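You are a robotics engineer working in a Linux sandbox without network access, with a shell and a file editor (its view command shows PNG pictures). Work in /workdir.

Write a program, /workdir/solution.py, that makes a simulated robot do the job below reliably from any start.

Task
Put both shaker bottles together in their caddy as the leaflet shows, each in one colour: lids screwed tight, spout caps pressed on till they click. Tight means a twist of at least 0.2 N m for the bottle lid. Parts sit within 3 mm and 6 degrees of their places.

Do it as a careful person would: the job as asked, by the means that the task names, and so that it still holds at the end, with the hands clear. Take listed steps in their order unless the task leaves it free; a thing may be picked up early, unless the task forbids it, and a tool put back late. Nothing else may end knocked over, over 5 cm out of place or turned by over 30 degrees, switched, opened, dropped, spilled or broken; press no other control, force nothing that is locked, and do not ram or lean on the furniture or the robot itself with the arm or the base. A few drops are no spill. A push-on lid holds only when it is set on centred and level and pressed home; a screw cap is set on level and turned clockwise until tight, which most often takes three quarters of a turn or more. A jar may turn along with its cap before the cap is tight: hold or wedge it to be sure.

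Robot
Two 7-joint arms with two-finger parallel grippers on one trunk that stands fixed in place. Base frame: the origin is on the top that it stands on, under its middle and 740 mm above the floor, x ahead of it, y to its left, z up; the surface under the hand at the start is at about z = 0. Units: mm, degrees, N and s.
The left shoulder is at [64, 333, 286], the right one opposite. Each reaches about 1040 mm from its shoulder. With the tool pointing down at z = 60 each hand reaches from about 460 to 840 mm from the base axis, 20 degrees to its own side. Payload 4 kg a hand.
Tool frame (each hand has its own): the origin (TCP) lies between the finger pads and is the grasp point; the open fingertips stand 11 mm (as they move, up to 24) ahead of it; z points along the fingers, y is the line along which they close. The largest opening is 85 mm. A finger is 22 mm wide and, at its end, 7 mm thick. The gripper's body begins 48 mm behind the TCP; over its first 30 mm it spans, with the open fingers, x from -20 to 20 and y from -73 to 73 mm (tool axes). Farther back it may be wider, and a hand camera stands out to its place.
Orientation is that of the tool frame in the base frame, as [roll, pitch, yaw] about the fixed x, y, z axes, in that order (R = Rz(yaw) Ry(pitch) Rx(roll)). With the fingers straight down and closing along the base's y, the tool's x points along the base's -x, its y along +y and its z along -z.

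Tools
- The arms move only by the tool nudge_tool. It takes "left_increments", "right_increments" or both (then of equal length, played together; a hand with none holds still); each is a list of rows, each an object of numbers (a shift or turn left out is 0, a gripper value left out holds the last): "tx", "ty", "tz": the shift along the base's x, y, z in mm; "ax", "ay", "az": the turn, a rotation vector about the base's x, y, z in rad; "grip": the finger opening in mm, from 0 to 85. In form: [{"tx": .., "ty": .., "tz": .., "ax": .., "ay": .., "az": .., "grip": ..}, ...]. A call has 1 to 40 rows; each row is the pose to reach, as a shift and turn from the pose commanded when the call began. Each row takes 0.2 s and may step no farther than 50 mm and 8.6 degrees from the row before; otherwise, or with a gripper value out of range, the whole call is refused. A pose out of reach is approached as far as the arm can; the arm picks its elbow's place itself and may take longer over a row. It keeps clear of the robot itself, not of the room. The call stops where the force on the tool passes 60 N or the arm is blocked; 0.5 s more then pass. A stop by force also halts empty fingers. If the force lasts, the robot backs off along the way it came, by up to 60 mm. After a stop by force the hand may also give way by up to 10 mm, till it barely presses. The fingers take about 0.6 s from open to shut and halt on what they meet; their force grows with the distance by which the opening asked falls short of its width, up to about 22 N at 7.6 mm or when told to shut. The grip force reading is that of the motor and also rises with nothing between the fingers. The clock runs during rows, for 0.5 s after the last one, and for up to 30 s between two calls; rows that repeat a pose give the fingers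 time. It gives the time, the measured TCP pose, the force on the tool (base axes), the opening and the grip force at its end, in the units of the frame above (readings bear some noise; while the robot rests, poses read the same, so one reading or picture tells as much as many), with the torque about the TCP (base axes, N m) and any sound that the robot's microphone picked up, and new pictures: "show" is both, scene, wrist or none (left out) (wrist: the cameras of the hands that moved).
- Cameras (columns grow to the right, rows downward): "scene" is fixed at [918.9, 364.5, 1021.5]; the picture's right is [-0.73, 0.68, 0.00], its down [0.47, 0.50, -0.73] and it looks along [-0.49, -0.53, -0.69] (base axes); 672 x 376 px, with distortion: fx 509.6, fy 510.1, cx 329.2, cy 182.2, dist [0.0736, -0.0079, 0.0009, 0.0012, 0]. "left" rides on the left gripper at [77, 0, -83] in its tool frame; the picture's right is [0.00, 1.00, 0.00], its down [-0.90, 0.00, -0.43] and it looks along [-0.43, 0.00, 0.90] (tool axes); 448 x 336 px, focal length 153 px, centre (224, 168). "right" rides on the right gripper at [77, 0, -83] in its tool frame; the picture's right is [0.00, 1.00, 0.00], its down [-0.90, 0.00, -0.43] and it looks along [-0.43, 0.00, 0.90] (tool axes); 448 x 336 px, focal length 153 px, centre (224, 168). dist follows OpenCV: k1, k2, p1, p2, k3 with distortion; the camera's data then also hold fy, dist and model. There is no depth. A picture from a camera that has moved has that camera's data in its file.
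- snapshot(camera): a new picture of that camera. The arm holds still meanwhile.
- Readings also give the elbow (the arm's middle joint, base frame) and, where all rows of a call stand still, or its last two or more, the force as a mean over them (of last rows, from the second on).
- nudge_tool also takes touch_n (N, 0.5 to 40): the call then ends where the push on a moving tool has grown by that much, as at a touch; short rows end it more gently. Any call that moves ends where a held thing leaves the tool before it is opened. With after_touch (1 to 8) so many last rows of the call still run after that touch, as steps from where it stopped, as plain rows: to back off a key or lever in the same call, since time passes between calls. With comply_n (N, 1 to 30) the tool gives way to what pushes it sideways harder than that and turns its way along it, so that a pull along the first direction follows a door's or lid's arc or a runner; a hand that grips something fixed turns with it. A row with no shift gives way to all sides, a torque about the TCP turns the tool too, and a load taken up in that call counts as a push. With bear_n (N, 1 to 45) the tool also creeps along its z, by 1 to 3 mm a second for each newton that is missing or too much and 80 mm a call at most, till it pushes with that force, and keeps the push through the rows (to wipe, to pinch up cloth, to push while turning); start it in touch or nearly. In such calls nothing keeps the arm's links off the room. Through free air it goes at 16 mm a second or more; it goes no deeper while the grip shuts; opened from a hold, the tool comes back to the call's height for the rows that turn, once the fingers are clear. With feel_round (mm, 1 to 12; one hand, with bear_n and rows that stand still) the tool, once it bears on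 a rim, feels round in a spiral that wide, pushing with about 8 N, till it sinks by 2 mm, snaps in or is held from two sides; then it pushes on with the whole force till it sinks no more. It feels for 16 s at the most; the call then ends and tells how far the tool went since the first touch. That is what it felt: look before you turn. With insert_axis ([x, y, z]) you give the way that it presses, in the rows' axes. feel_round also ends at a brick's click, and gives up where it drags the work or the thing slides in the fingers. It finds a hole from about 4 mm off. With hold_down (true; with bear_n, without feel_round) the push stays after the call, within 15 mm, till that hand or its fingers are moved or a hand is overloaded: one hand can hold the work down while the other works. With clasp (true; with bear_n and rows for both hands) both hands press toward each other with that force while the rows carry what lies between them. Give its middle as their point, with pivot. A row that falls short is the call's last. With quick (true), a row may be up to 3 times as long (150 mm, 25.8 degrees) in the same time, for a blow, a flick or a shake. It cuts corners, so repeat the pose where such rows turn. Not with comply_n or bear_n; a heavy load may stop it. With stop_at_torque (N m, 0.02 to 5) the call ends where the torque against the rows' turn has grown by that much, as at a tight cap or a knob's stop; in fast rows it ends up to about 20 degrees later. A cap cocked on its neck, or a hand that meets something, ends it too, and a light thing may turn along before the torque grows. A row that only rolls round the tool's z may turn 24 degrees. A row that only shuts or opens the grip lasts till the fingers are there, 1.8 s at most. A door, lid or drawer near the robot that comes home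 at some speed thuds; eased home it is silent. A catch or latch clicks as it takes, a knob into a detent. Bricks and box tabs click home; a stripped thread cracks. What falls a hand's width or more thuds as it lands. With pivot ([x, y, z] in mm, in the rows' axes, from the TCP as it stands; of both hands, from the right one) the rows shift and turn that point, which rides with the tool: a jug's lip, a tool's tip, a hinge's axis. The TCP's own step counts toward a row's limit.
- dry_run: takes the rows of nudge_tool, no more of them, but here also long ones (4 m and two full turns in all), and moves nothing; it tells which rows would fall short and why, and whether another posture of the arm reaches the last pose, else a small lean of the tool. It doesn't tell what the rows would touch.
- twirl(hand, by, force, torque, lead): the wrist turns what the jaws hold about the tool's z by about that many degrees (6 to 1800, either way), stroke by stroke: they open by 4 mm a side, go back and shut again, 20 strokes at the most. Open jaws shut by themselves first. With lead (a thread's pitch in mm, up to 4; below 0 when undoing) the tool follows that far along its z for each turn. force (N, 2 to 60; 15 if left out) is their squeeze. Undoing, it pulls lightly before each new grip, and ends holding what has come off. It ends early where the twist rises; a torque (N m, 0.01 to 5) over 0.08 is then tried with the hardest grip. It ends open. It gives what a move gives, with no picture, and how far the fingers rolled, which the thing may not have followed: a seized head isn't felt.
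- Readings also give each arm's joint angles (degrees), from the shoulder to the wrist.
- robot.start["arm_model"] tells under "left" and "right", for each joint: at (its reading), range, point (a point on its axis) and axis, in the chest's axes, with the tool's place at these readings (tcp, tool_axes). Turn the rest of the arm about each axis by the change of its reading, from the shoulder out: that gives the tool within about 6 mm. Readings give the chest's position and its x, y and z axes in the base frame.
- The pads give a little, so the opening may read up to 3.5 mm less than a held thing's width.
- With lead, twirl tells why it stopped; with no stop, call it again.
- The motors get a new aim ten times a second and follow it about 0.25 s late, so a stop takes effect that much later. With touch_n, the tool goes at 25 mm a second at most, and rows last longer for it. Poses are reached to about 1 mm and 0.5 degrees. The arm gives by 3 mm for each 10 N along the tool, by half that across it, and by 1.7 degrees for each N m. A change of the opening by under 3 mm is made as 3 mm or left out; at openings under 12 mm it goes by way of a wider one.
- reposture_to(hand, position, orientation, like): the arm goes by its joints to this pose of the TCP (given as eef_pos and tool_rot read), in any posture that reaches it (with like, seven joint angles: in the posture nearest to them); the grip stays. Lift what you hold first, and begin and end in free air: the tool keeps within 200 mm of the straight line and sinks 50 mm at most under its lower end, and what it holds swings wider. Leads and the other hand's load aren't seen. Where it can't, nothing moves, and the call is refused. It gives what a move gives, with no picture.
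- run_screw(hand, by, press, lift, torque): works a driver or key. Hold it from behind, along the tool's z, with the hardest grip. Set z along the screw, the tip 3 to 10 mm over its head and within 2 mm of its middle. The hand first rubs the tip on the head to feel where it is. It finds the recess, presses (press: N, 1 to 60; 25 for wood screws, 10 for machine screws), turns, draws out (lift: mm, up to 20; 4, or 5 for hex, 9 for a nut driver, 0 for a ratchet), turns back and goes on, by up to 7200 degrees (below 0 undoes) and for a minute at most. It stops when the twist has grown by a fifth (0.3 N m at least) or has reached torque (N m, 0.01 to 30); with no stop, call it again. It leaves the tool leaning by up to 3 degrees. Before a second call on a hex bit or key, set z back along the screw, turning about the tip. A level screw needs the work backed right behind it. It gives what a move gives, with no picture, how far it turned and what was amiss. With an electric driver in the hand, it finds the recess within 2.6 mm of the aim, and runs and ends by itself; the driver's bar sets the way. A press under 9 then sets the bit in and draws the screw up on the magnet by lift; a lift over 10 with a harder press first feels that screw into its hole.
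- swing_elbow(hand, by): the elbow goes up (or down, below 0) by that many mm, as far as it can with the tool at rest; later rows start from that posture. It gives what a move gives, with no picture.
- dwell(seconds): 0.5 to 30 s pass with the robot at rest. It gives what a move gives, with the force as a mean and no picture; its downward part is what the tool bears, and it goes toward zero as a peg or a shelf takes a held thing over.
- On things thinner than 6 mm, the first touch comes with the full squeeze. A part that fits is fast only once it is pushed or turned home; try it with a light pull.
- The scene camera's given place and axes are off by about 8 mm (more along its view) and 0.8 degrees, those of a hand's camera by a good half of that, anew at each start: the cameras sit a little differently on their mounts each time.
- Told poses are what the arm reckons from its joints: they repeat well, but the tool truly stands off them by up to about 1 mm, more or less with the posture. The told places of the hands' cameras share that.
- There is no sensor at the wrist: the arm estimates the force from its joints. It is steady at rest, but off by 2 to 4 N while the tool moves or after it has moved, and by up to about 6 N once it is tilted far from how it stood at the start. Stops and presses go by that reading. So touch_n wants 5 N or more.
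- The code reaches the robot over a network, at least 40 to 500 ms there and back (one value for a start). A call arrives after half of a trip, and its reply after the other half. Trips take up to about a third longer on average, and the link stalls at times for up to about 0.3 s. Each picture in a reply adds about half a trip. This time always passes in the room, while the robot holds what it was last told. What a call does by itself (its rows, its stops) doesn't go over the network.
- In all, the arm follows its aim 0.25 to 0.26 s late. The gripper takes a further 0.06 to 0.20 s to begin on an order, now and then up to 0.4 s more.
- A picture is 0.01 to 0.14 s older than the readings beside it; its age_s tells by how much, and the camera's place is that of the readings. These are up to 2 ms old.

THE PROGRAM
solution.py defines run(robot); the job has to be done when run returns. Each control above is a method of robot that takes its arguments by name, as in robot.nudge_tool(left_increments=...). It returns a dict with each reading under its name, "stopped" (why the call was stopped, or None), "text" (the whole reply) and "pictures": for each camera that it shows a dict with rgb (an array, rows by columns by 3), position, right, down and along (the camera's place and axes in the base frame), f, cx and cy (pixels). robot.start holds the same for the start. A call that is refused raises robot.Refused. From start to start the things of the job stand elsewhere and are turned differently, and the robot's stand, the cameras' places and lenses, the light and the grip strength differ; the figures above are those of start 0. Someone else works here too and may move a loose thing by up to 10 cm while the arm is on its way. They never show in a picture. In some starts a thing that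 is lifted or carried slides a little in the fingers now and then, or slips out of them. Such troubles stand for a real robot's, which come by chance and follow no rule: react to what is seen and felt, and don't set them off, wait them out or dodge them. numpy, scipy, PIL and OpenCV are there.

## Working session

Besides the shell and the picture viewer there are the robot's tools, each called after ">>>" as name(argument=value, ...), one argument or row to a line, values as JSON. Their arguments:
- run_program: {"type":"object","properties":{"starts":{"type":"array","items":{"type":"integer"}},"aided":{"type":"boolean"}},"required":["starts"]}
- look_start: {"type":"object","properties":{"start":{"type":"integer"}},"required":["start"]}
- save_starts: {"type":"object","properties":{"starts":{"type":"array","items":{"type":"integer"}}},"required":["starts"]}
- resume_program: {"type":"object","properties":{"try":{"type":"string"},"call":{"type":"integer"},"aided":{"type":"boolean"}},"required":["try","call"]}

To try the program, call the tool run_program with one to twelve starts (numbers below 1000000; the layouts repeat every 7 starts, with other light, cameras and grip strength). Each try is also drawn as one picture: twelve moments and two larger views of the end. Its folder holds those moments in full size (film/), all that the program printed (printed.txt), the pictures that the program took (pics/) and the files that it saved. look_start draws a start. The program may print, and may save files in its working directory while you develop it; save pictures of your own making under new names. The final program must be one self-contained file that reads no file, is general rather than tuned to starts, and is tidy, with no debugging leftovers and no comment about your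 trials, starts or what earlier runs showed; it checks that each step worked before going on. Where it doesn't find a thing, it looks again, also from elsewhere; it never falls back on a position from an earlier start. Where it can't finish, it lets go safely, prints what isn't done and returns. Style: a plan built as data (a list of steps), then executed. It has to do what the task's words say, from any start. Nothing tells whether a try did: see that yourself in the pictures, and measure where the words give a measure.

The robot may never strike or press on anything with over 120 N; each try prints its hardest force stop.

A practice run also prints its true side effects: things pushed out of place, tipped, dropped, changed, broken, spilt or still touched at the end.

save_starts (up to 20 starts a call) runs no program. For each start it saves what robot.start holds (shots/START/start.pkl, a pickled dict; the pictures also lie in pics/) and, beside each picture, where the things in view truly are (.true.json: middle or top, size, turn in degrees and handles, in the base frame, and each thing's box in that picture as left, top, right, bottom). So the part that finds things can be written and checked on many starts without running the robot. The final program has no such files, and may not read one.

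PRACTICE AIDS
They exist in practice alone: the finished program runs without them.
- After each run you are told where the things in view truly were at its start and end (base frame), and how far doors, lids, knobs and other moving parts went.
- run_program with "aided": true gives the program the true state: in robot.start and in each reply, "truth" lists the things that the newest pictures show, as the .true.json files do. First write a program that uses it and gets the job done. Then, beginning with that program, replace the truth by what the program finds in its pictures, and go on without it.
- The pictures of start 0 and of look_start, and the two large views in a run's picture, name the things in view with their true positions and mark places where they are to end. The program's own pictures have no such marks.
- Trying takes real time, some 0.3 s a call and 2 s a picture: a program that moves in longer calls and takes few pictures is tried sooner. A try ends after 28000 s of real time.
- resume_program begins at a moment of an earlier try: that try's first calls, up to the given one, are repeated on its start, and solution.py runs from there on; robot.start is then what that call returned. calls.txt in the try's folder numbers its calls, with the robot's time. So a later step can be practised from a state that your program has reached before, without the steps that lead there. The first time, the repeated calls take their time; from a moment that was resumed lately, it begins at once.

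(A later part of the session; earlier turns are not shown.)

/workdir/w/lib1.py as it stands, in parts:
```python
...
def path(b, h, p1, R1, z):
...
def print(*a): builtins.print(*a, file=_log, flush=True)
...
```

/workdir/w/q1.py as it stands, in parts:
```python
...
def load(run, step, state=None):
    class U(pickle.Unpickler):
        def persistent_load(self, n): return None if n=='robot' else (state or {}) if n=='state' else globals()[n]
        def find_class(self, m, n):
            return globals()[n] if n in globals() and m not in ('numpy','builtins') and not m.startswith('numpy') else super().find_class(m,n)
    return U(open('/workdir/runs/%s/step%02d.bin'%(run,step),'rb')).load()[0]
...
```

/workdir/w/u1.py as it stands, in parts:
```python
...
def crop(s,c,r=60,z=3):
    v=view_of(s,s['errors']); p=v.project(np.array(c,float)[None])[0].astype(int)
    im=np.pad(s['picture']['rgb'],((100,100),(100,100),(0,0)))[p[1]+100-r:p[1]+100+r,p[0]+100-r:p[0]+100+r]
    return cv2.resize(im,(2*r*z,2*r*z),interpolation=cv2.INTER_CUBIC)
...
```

>>> resume_program(
  try="054_start152",
  call=675,
  aided=true,
)

```text
start 152: the program ran to its end; ended at 1370 s after 13 calls; force stops 0; side effects: none; picture: runs/055_start152/film.png
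truly, at the start (base frame, mm): bottle caddy middle [214.0, -319.0, 17.0], turned 102.0 degrees; shaker bottle middle [230.0, -545.0, 62.0], turned 90.0 degrees; mixing ball middle [340.0, -545.0, 18.0], turned 90.0 degrees; strainer grid middle [293.0, 5.0, 17.0], turned 90.0 degrees; shaker bottle middle [230.0, -635.0, 52.0], turned 90.0 degrees; mixing ball middle [340.0, -635.0, 18.0], turned 90.0 degrees; strainer grid middle [293.0, 95.0, 17.0], turned 90.0 degrees; bottle lid middle [208.0, 94.0, 22.0], turned 90.0 degrees; spout cap middle [368.0, 95.0, 12.0], turned 90.0 degrees; bottle lid middle [208.0, 4.0, 22.0], turned 90.0 degrees; spout cap middle [368.0, 5.0, 12.0], turned 90.0 degrees; bottle lid tray middle [283.0, 50.0, 8.0], turned 90.0 degrees; bottle tray middle [280.0, -590.0, 8.0], turned 90.0 degrees; napkin middle [99.0, -907.0, 18.0], its own corners [[134.0, -861.0, 1.0], [184.0, -929.0, 15.0], [70.0, -1008.0, 1.0], [-18.0, -797.0, 1.0]], 32% lying open
truly, at the end (base frame, mm): bottle caddy middle [215.0, -319.0, 17.0], turned 102.0 degrees; shaker bottle middle [227.0, -368.0, 68.0], turned 139.0 degrees; mixing ball middle [208.0, -277.0, 29.0], turned 152.0 degrees; strainer grid middle [227.0, -368.0, 125.0], turned 14.0 degrees; shaker bottle middle [203.0, -271.0, 58.0], turned -110.0 degrees; strainer grid middle [203.0, -271.0, 105.0], turned 55.0 degrees; bottle lid middle [227.0, -368.0, 132.0], turned -178.0 degrees; spout cap middle [227.0, -368.0, 148.0], turned 15.0 degrees; bottle lid middle [203.0, -271.0, 112.0], turned -109.0 degrees; spout cap middle [203.0, -271.0, 128.0], turned 60.0 degrees; bottle tray middle [280.0, -590.0, 8.0], turned 90.0 degrees; shaker leaflet middle [-106.0, -289.0, 133.0], turned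 92.0 degrees
heard in this call: None
left [440.1 329.  340. ] 84.7 (np.float64(-0.09895280298056264), np.float64(0.3000036553218123)) [-0.1 -1.  -0.5]
right [ 229.  -369.1  234.4] 84.7 (np.float64(-15.100349065495962), np.float64(-0.20000060922741622)) [-1.8  1.  -1. ]
before [('bottle lid', [226.0, -368.0, 132.0], 0, [114.0, 149.0]), ('spout cap', [226.0, -368.0, 148.0], 0, [140.0, 156.0]), ('bottle lid', [203.0, -271.0, 112.0], 0, [94.0, 129.0]), ('spout cap', [203.0, -271.0, 128.0], 0, [120.0, 136.0])]
left 5.0 [ 227.4 -368.2  179.9]
20 [ 227.8 -368.6  179.7] [-3.4  3.1 21. ] heard: ''
32 [ 228.5 -368.7  179.5] [-5.9  3.5 32.7] heard: ''
45 [ 228.9 -368.5  179.3] [-8.3  3.  47.1] heard: ''
after [('bottle lid', [227.0, -368.0, 132.0], 0, [114.0, 149.0]), ('spout cap', [227.0, -368.0, 148.0], 0, [140.0, 156.0]), ('bottle lid', [203.0, -271.0, 112.0], 0, [94.0, 129.0]), ('spout cap', [203.0, -271.0, 128.0], 0, [120.0, 136.0])]
```

```bash
cd /workdir && cp w/final_054.py solution.py && cmp solution.py runs/054_start152/solution.py && echo restored; python - <<'EOF'
from PIL import Image, ImageDraw
import glob
W,H=640,358
sheet=Image.new('RGB',(3*W,4*H))
for i,s in enumerate(range(142,154)):
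    f=sorted(glob.glob(f'runs/054_start{s}/film/*.png'))[-1]
    im=Image.open(f).convert('RGB').resize((W,H)); ImageDraw.Draw(im).text((5,5),str(s),fill='red')
    sheet.paste(im,(i%3*W,i//3*H))
sheet.save('w/ends054.png')
EOF
```

```text
restored
```

View /workdir/w/ends054.png

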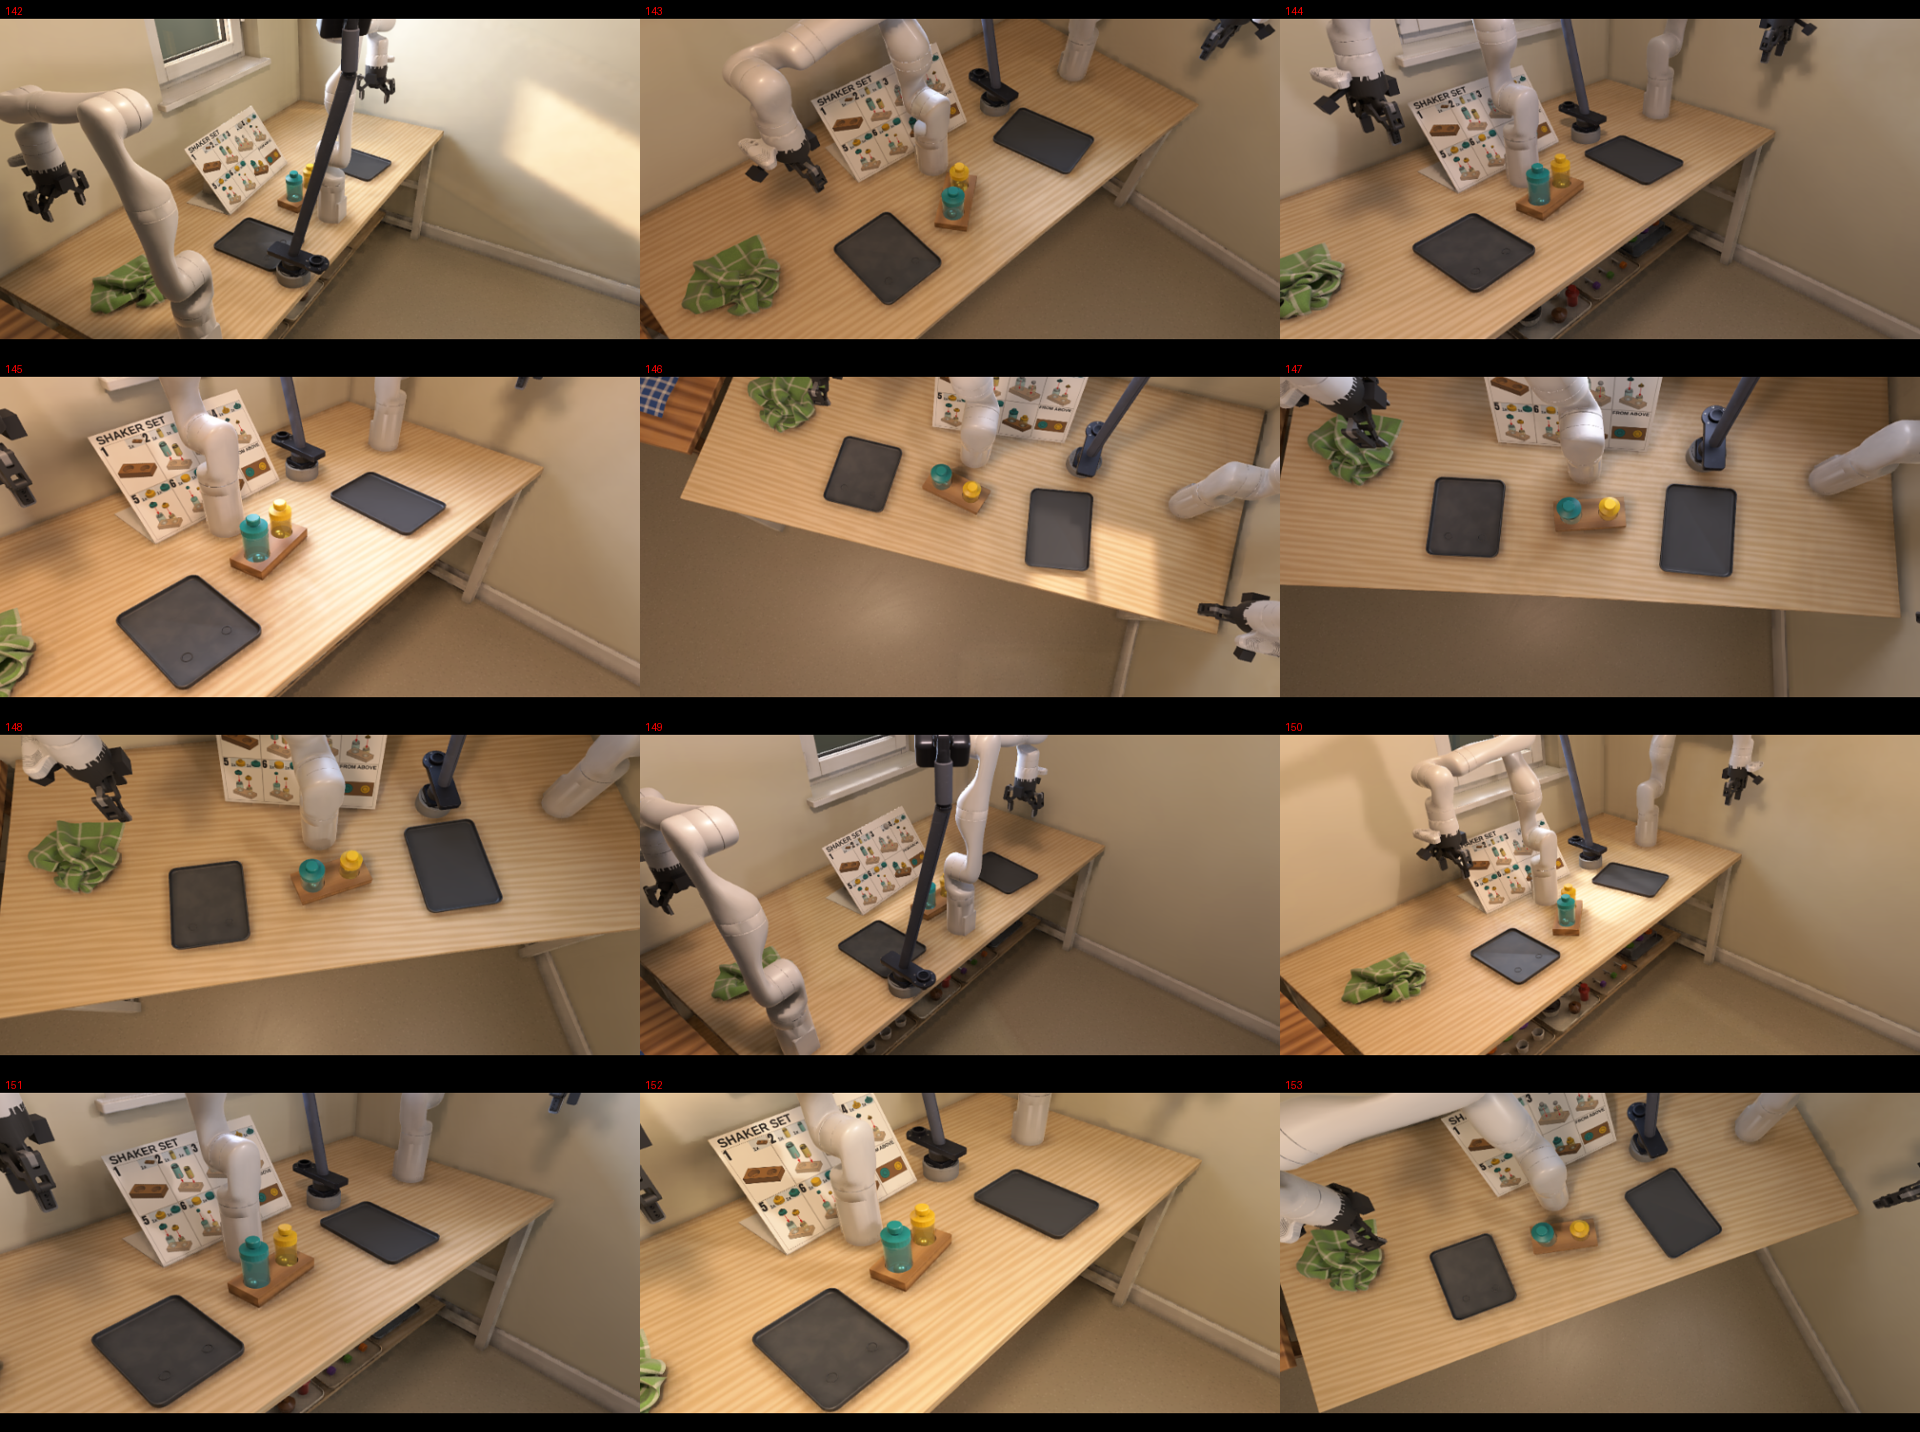

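```bash
cd /workdir && python - <<'EOF'
from PIL import Image, ImageDraw
import glob, json, numpy as np, os
cad={142:(205,-377),143:(222,-382),144:(195,-352),145:(214,-319),146:(200,-351),147:(205,-308),148:(206,-323),149:(205,-378),150:(222,-382),151:(195,-352),152:(214,-319),153:(200,-351)}
print(open(sorted(glob.glob('runs/054_start142/pics/*.json'))[30]).read()[:600])
rows=[]
for s,c in cad.items():
    L=[]
    for f in sorted(glob.glob(f'runs/054_start{s}/pics/*.json')):
        j=json.load(open(f)); p=np.array(j['position'])
        L.append((f,p,j))
    # pictures before the first low, sideways picture of the screwing
    k=next(i for i,(f,p,j) in enumerate(L) if i>25 and abs(j['along'][2])<0.62 and np.linalg.norm(p[:2]-c)<220 and i+3<len(L) and np.linalg.norm(L[i+3][1]-p)<6)
    near=[x for x in L[:k] if np.linalg.norm(x[1][:2]-c)<230 and x[1][2]<345]
    rows.append((s,near[-11:]))
S=170
sheet=Image.new('RGB',(11*S,12*S))
for r,(s,near) in enumerate(rows):
    for i,(f,p,j) in enumerate(near):
        im=Image.open(f[:-5]+'.png').convert('RGB')
        d=np.r_[cad[s],80]-p; z=d@j['along']; u=224+153*(d@j['right'])/z; v=168+153*(d@j['down'])/z
        im=im.crop((int(u-70),int(v-70),int(u+70),int(v+70))).resize((S,S),Image.LANCZOS)
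        ImageDraw.Draw(im).text((3,3),f"{s} {os.path.basename(f)[:5]}",fill='red'); sheet.paste(im,(i*S,r*S))
sheet.save('w/inside054.png')
EOF
```

```text
{"position": [266.8, -329.2, 269.5], "right": [-0.0021, -1.0, 0.0022], "down": [-0.7622, 0.003, 0.6474], "along": [-0.6474, -0.0003, -0.7622], "f": 153.3, "cx": 224.0, "cy": 168.0, "age_s": 0.02}
```

View /workdir/w/inside054.png

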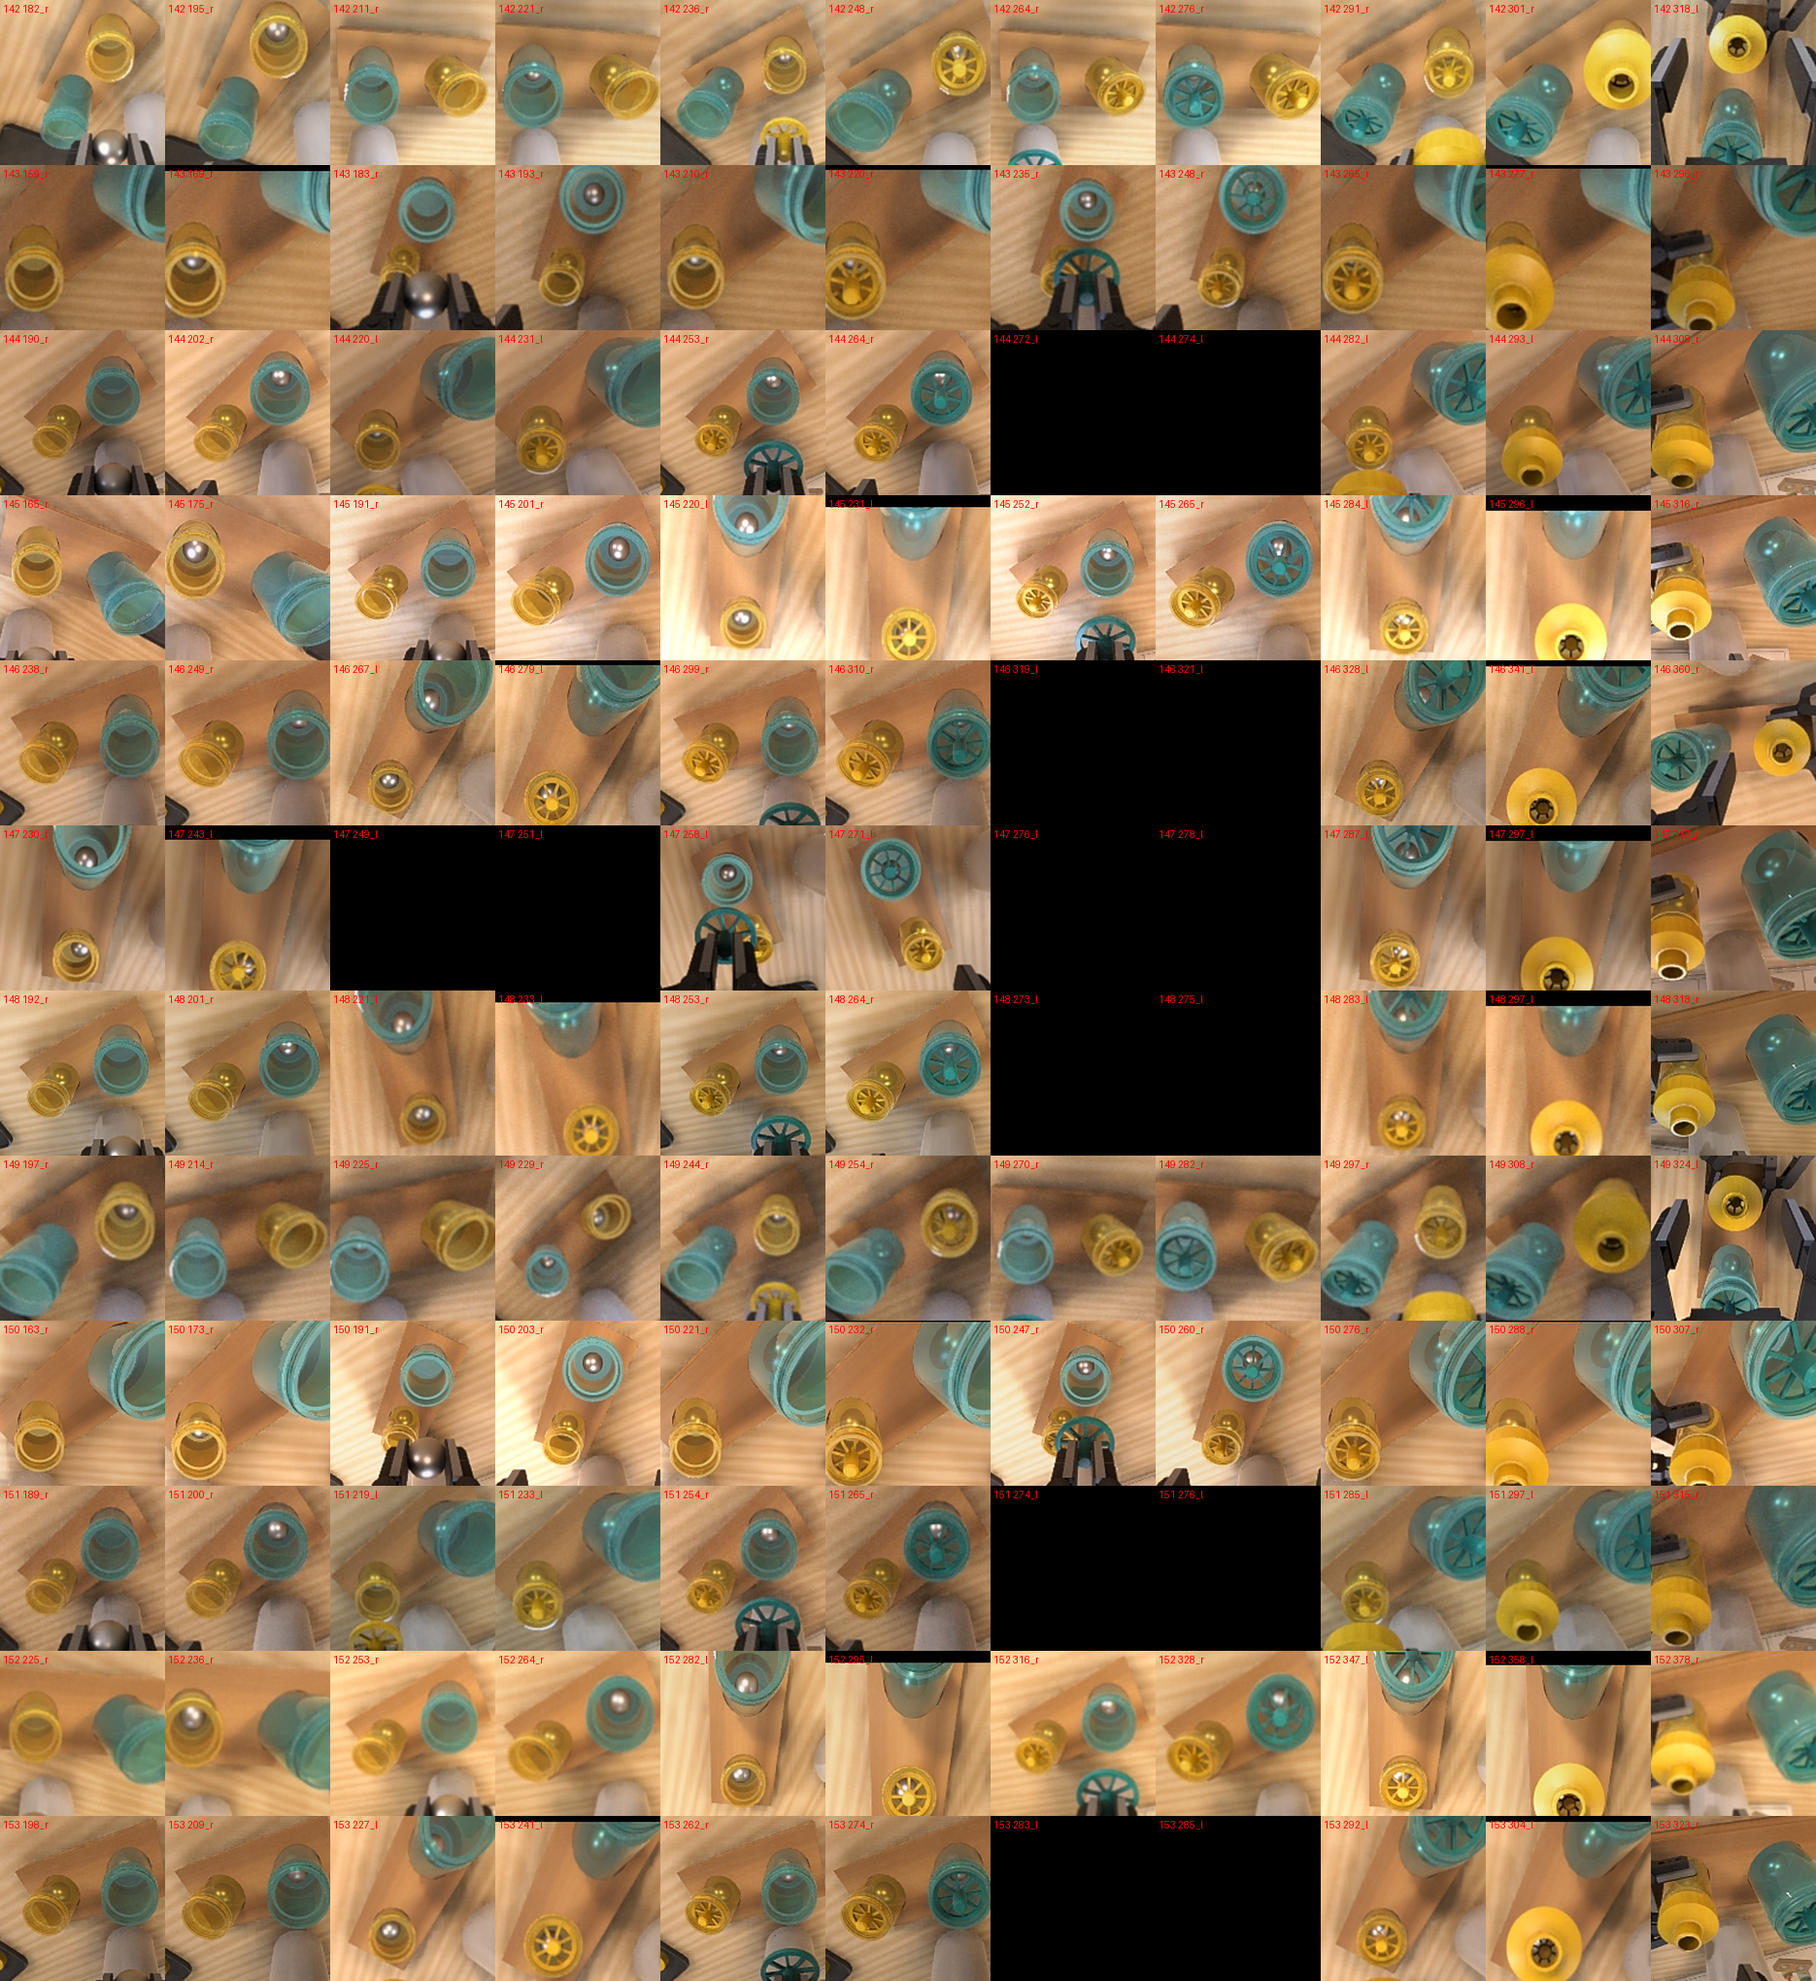

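```bash
cd /workdir && cmp solution.py runs/054_start153/solution.py && python -c "import solution; print(len(solution.PLAN), 'plan steps; same file as tried')"; grep -c "" solution.py; grep -n "^\s*#" solution.py | cut -c1-140; cat runs/054_*/printed.txt | sort | uniq -c
```

```text
7 plan steps; same file as tried
1694
22:# ---------------------------------------------------------------- geometry
200:# ---------------------------------------------------------------- the things
444:            # Beyond the work area other things may stand, such as the leaflet: keep above a slope there.
454:# ---------------------------------------------------------------- fitting outlines to pictures
476:        # Wood, shadows and the colour of the light all lie along one warm-to-cool line; the parts lie off it.
528:            # The steel ball has no colour of its own, but a glint that outshines all round it.
532:            # A cap is evenly bright, whereas an open spout shows dark.
651:# ---------------------------------------------------------------- finding things
905:        # Only now is it likely to have rolled far away.
991:# ---------------------------------------------------------------- moving
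1148:            # The arm picks its elbow's place itself, and may have let it sink toward something.
1163:                # Over a longer hop the arm may choose another way than the one that was checked.
1219:# ---------------------------------------------------------------- picking and placing
1413:    # The ball drops in from above: any deeper, and the fingertips could wedge in the bottle's mouth.
1486:    # A knob that still leans keeps the fingers apart.
1496:# ---------------------------------------------------------------- screwing and pressing
1560:        # A lid that resists before it has sunk or gone a full turn round is cocked, not tight.
1563:        # Weak fingers slip on the tight lid before the wrist feels it: then it has to be seen to sink no more.
1634:# ---------------------------------------------------------------- the job
1658:# The leaflet's steps in their order; within a step either colour may go first.
     12 Both shakers stand assembled in the caddy.
      1 Mishap: the teal bottle has slipped out of the fingers
      1 Mishap: the yellow bottle has slipped out of the fingers
```

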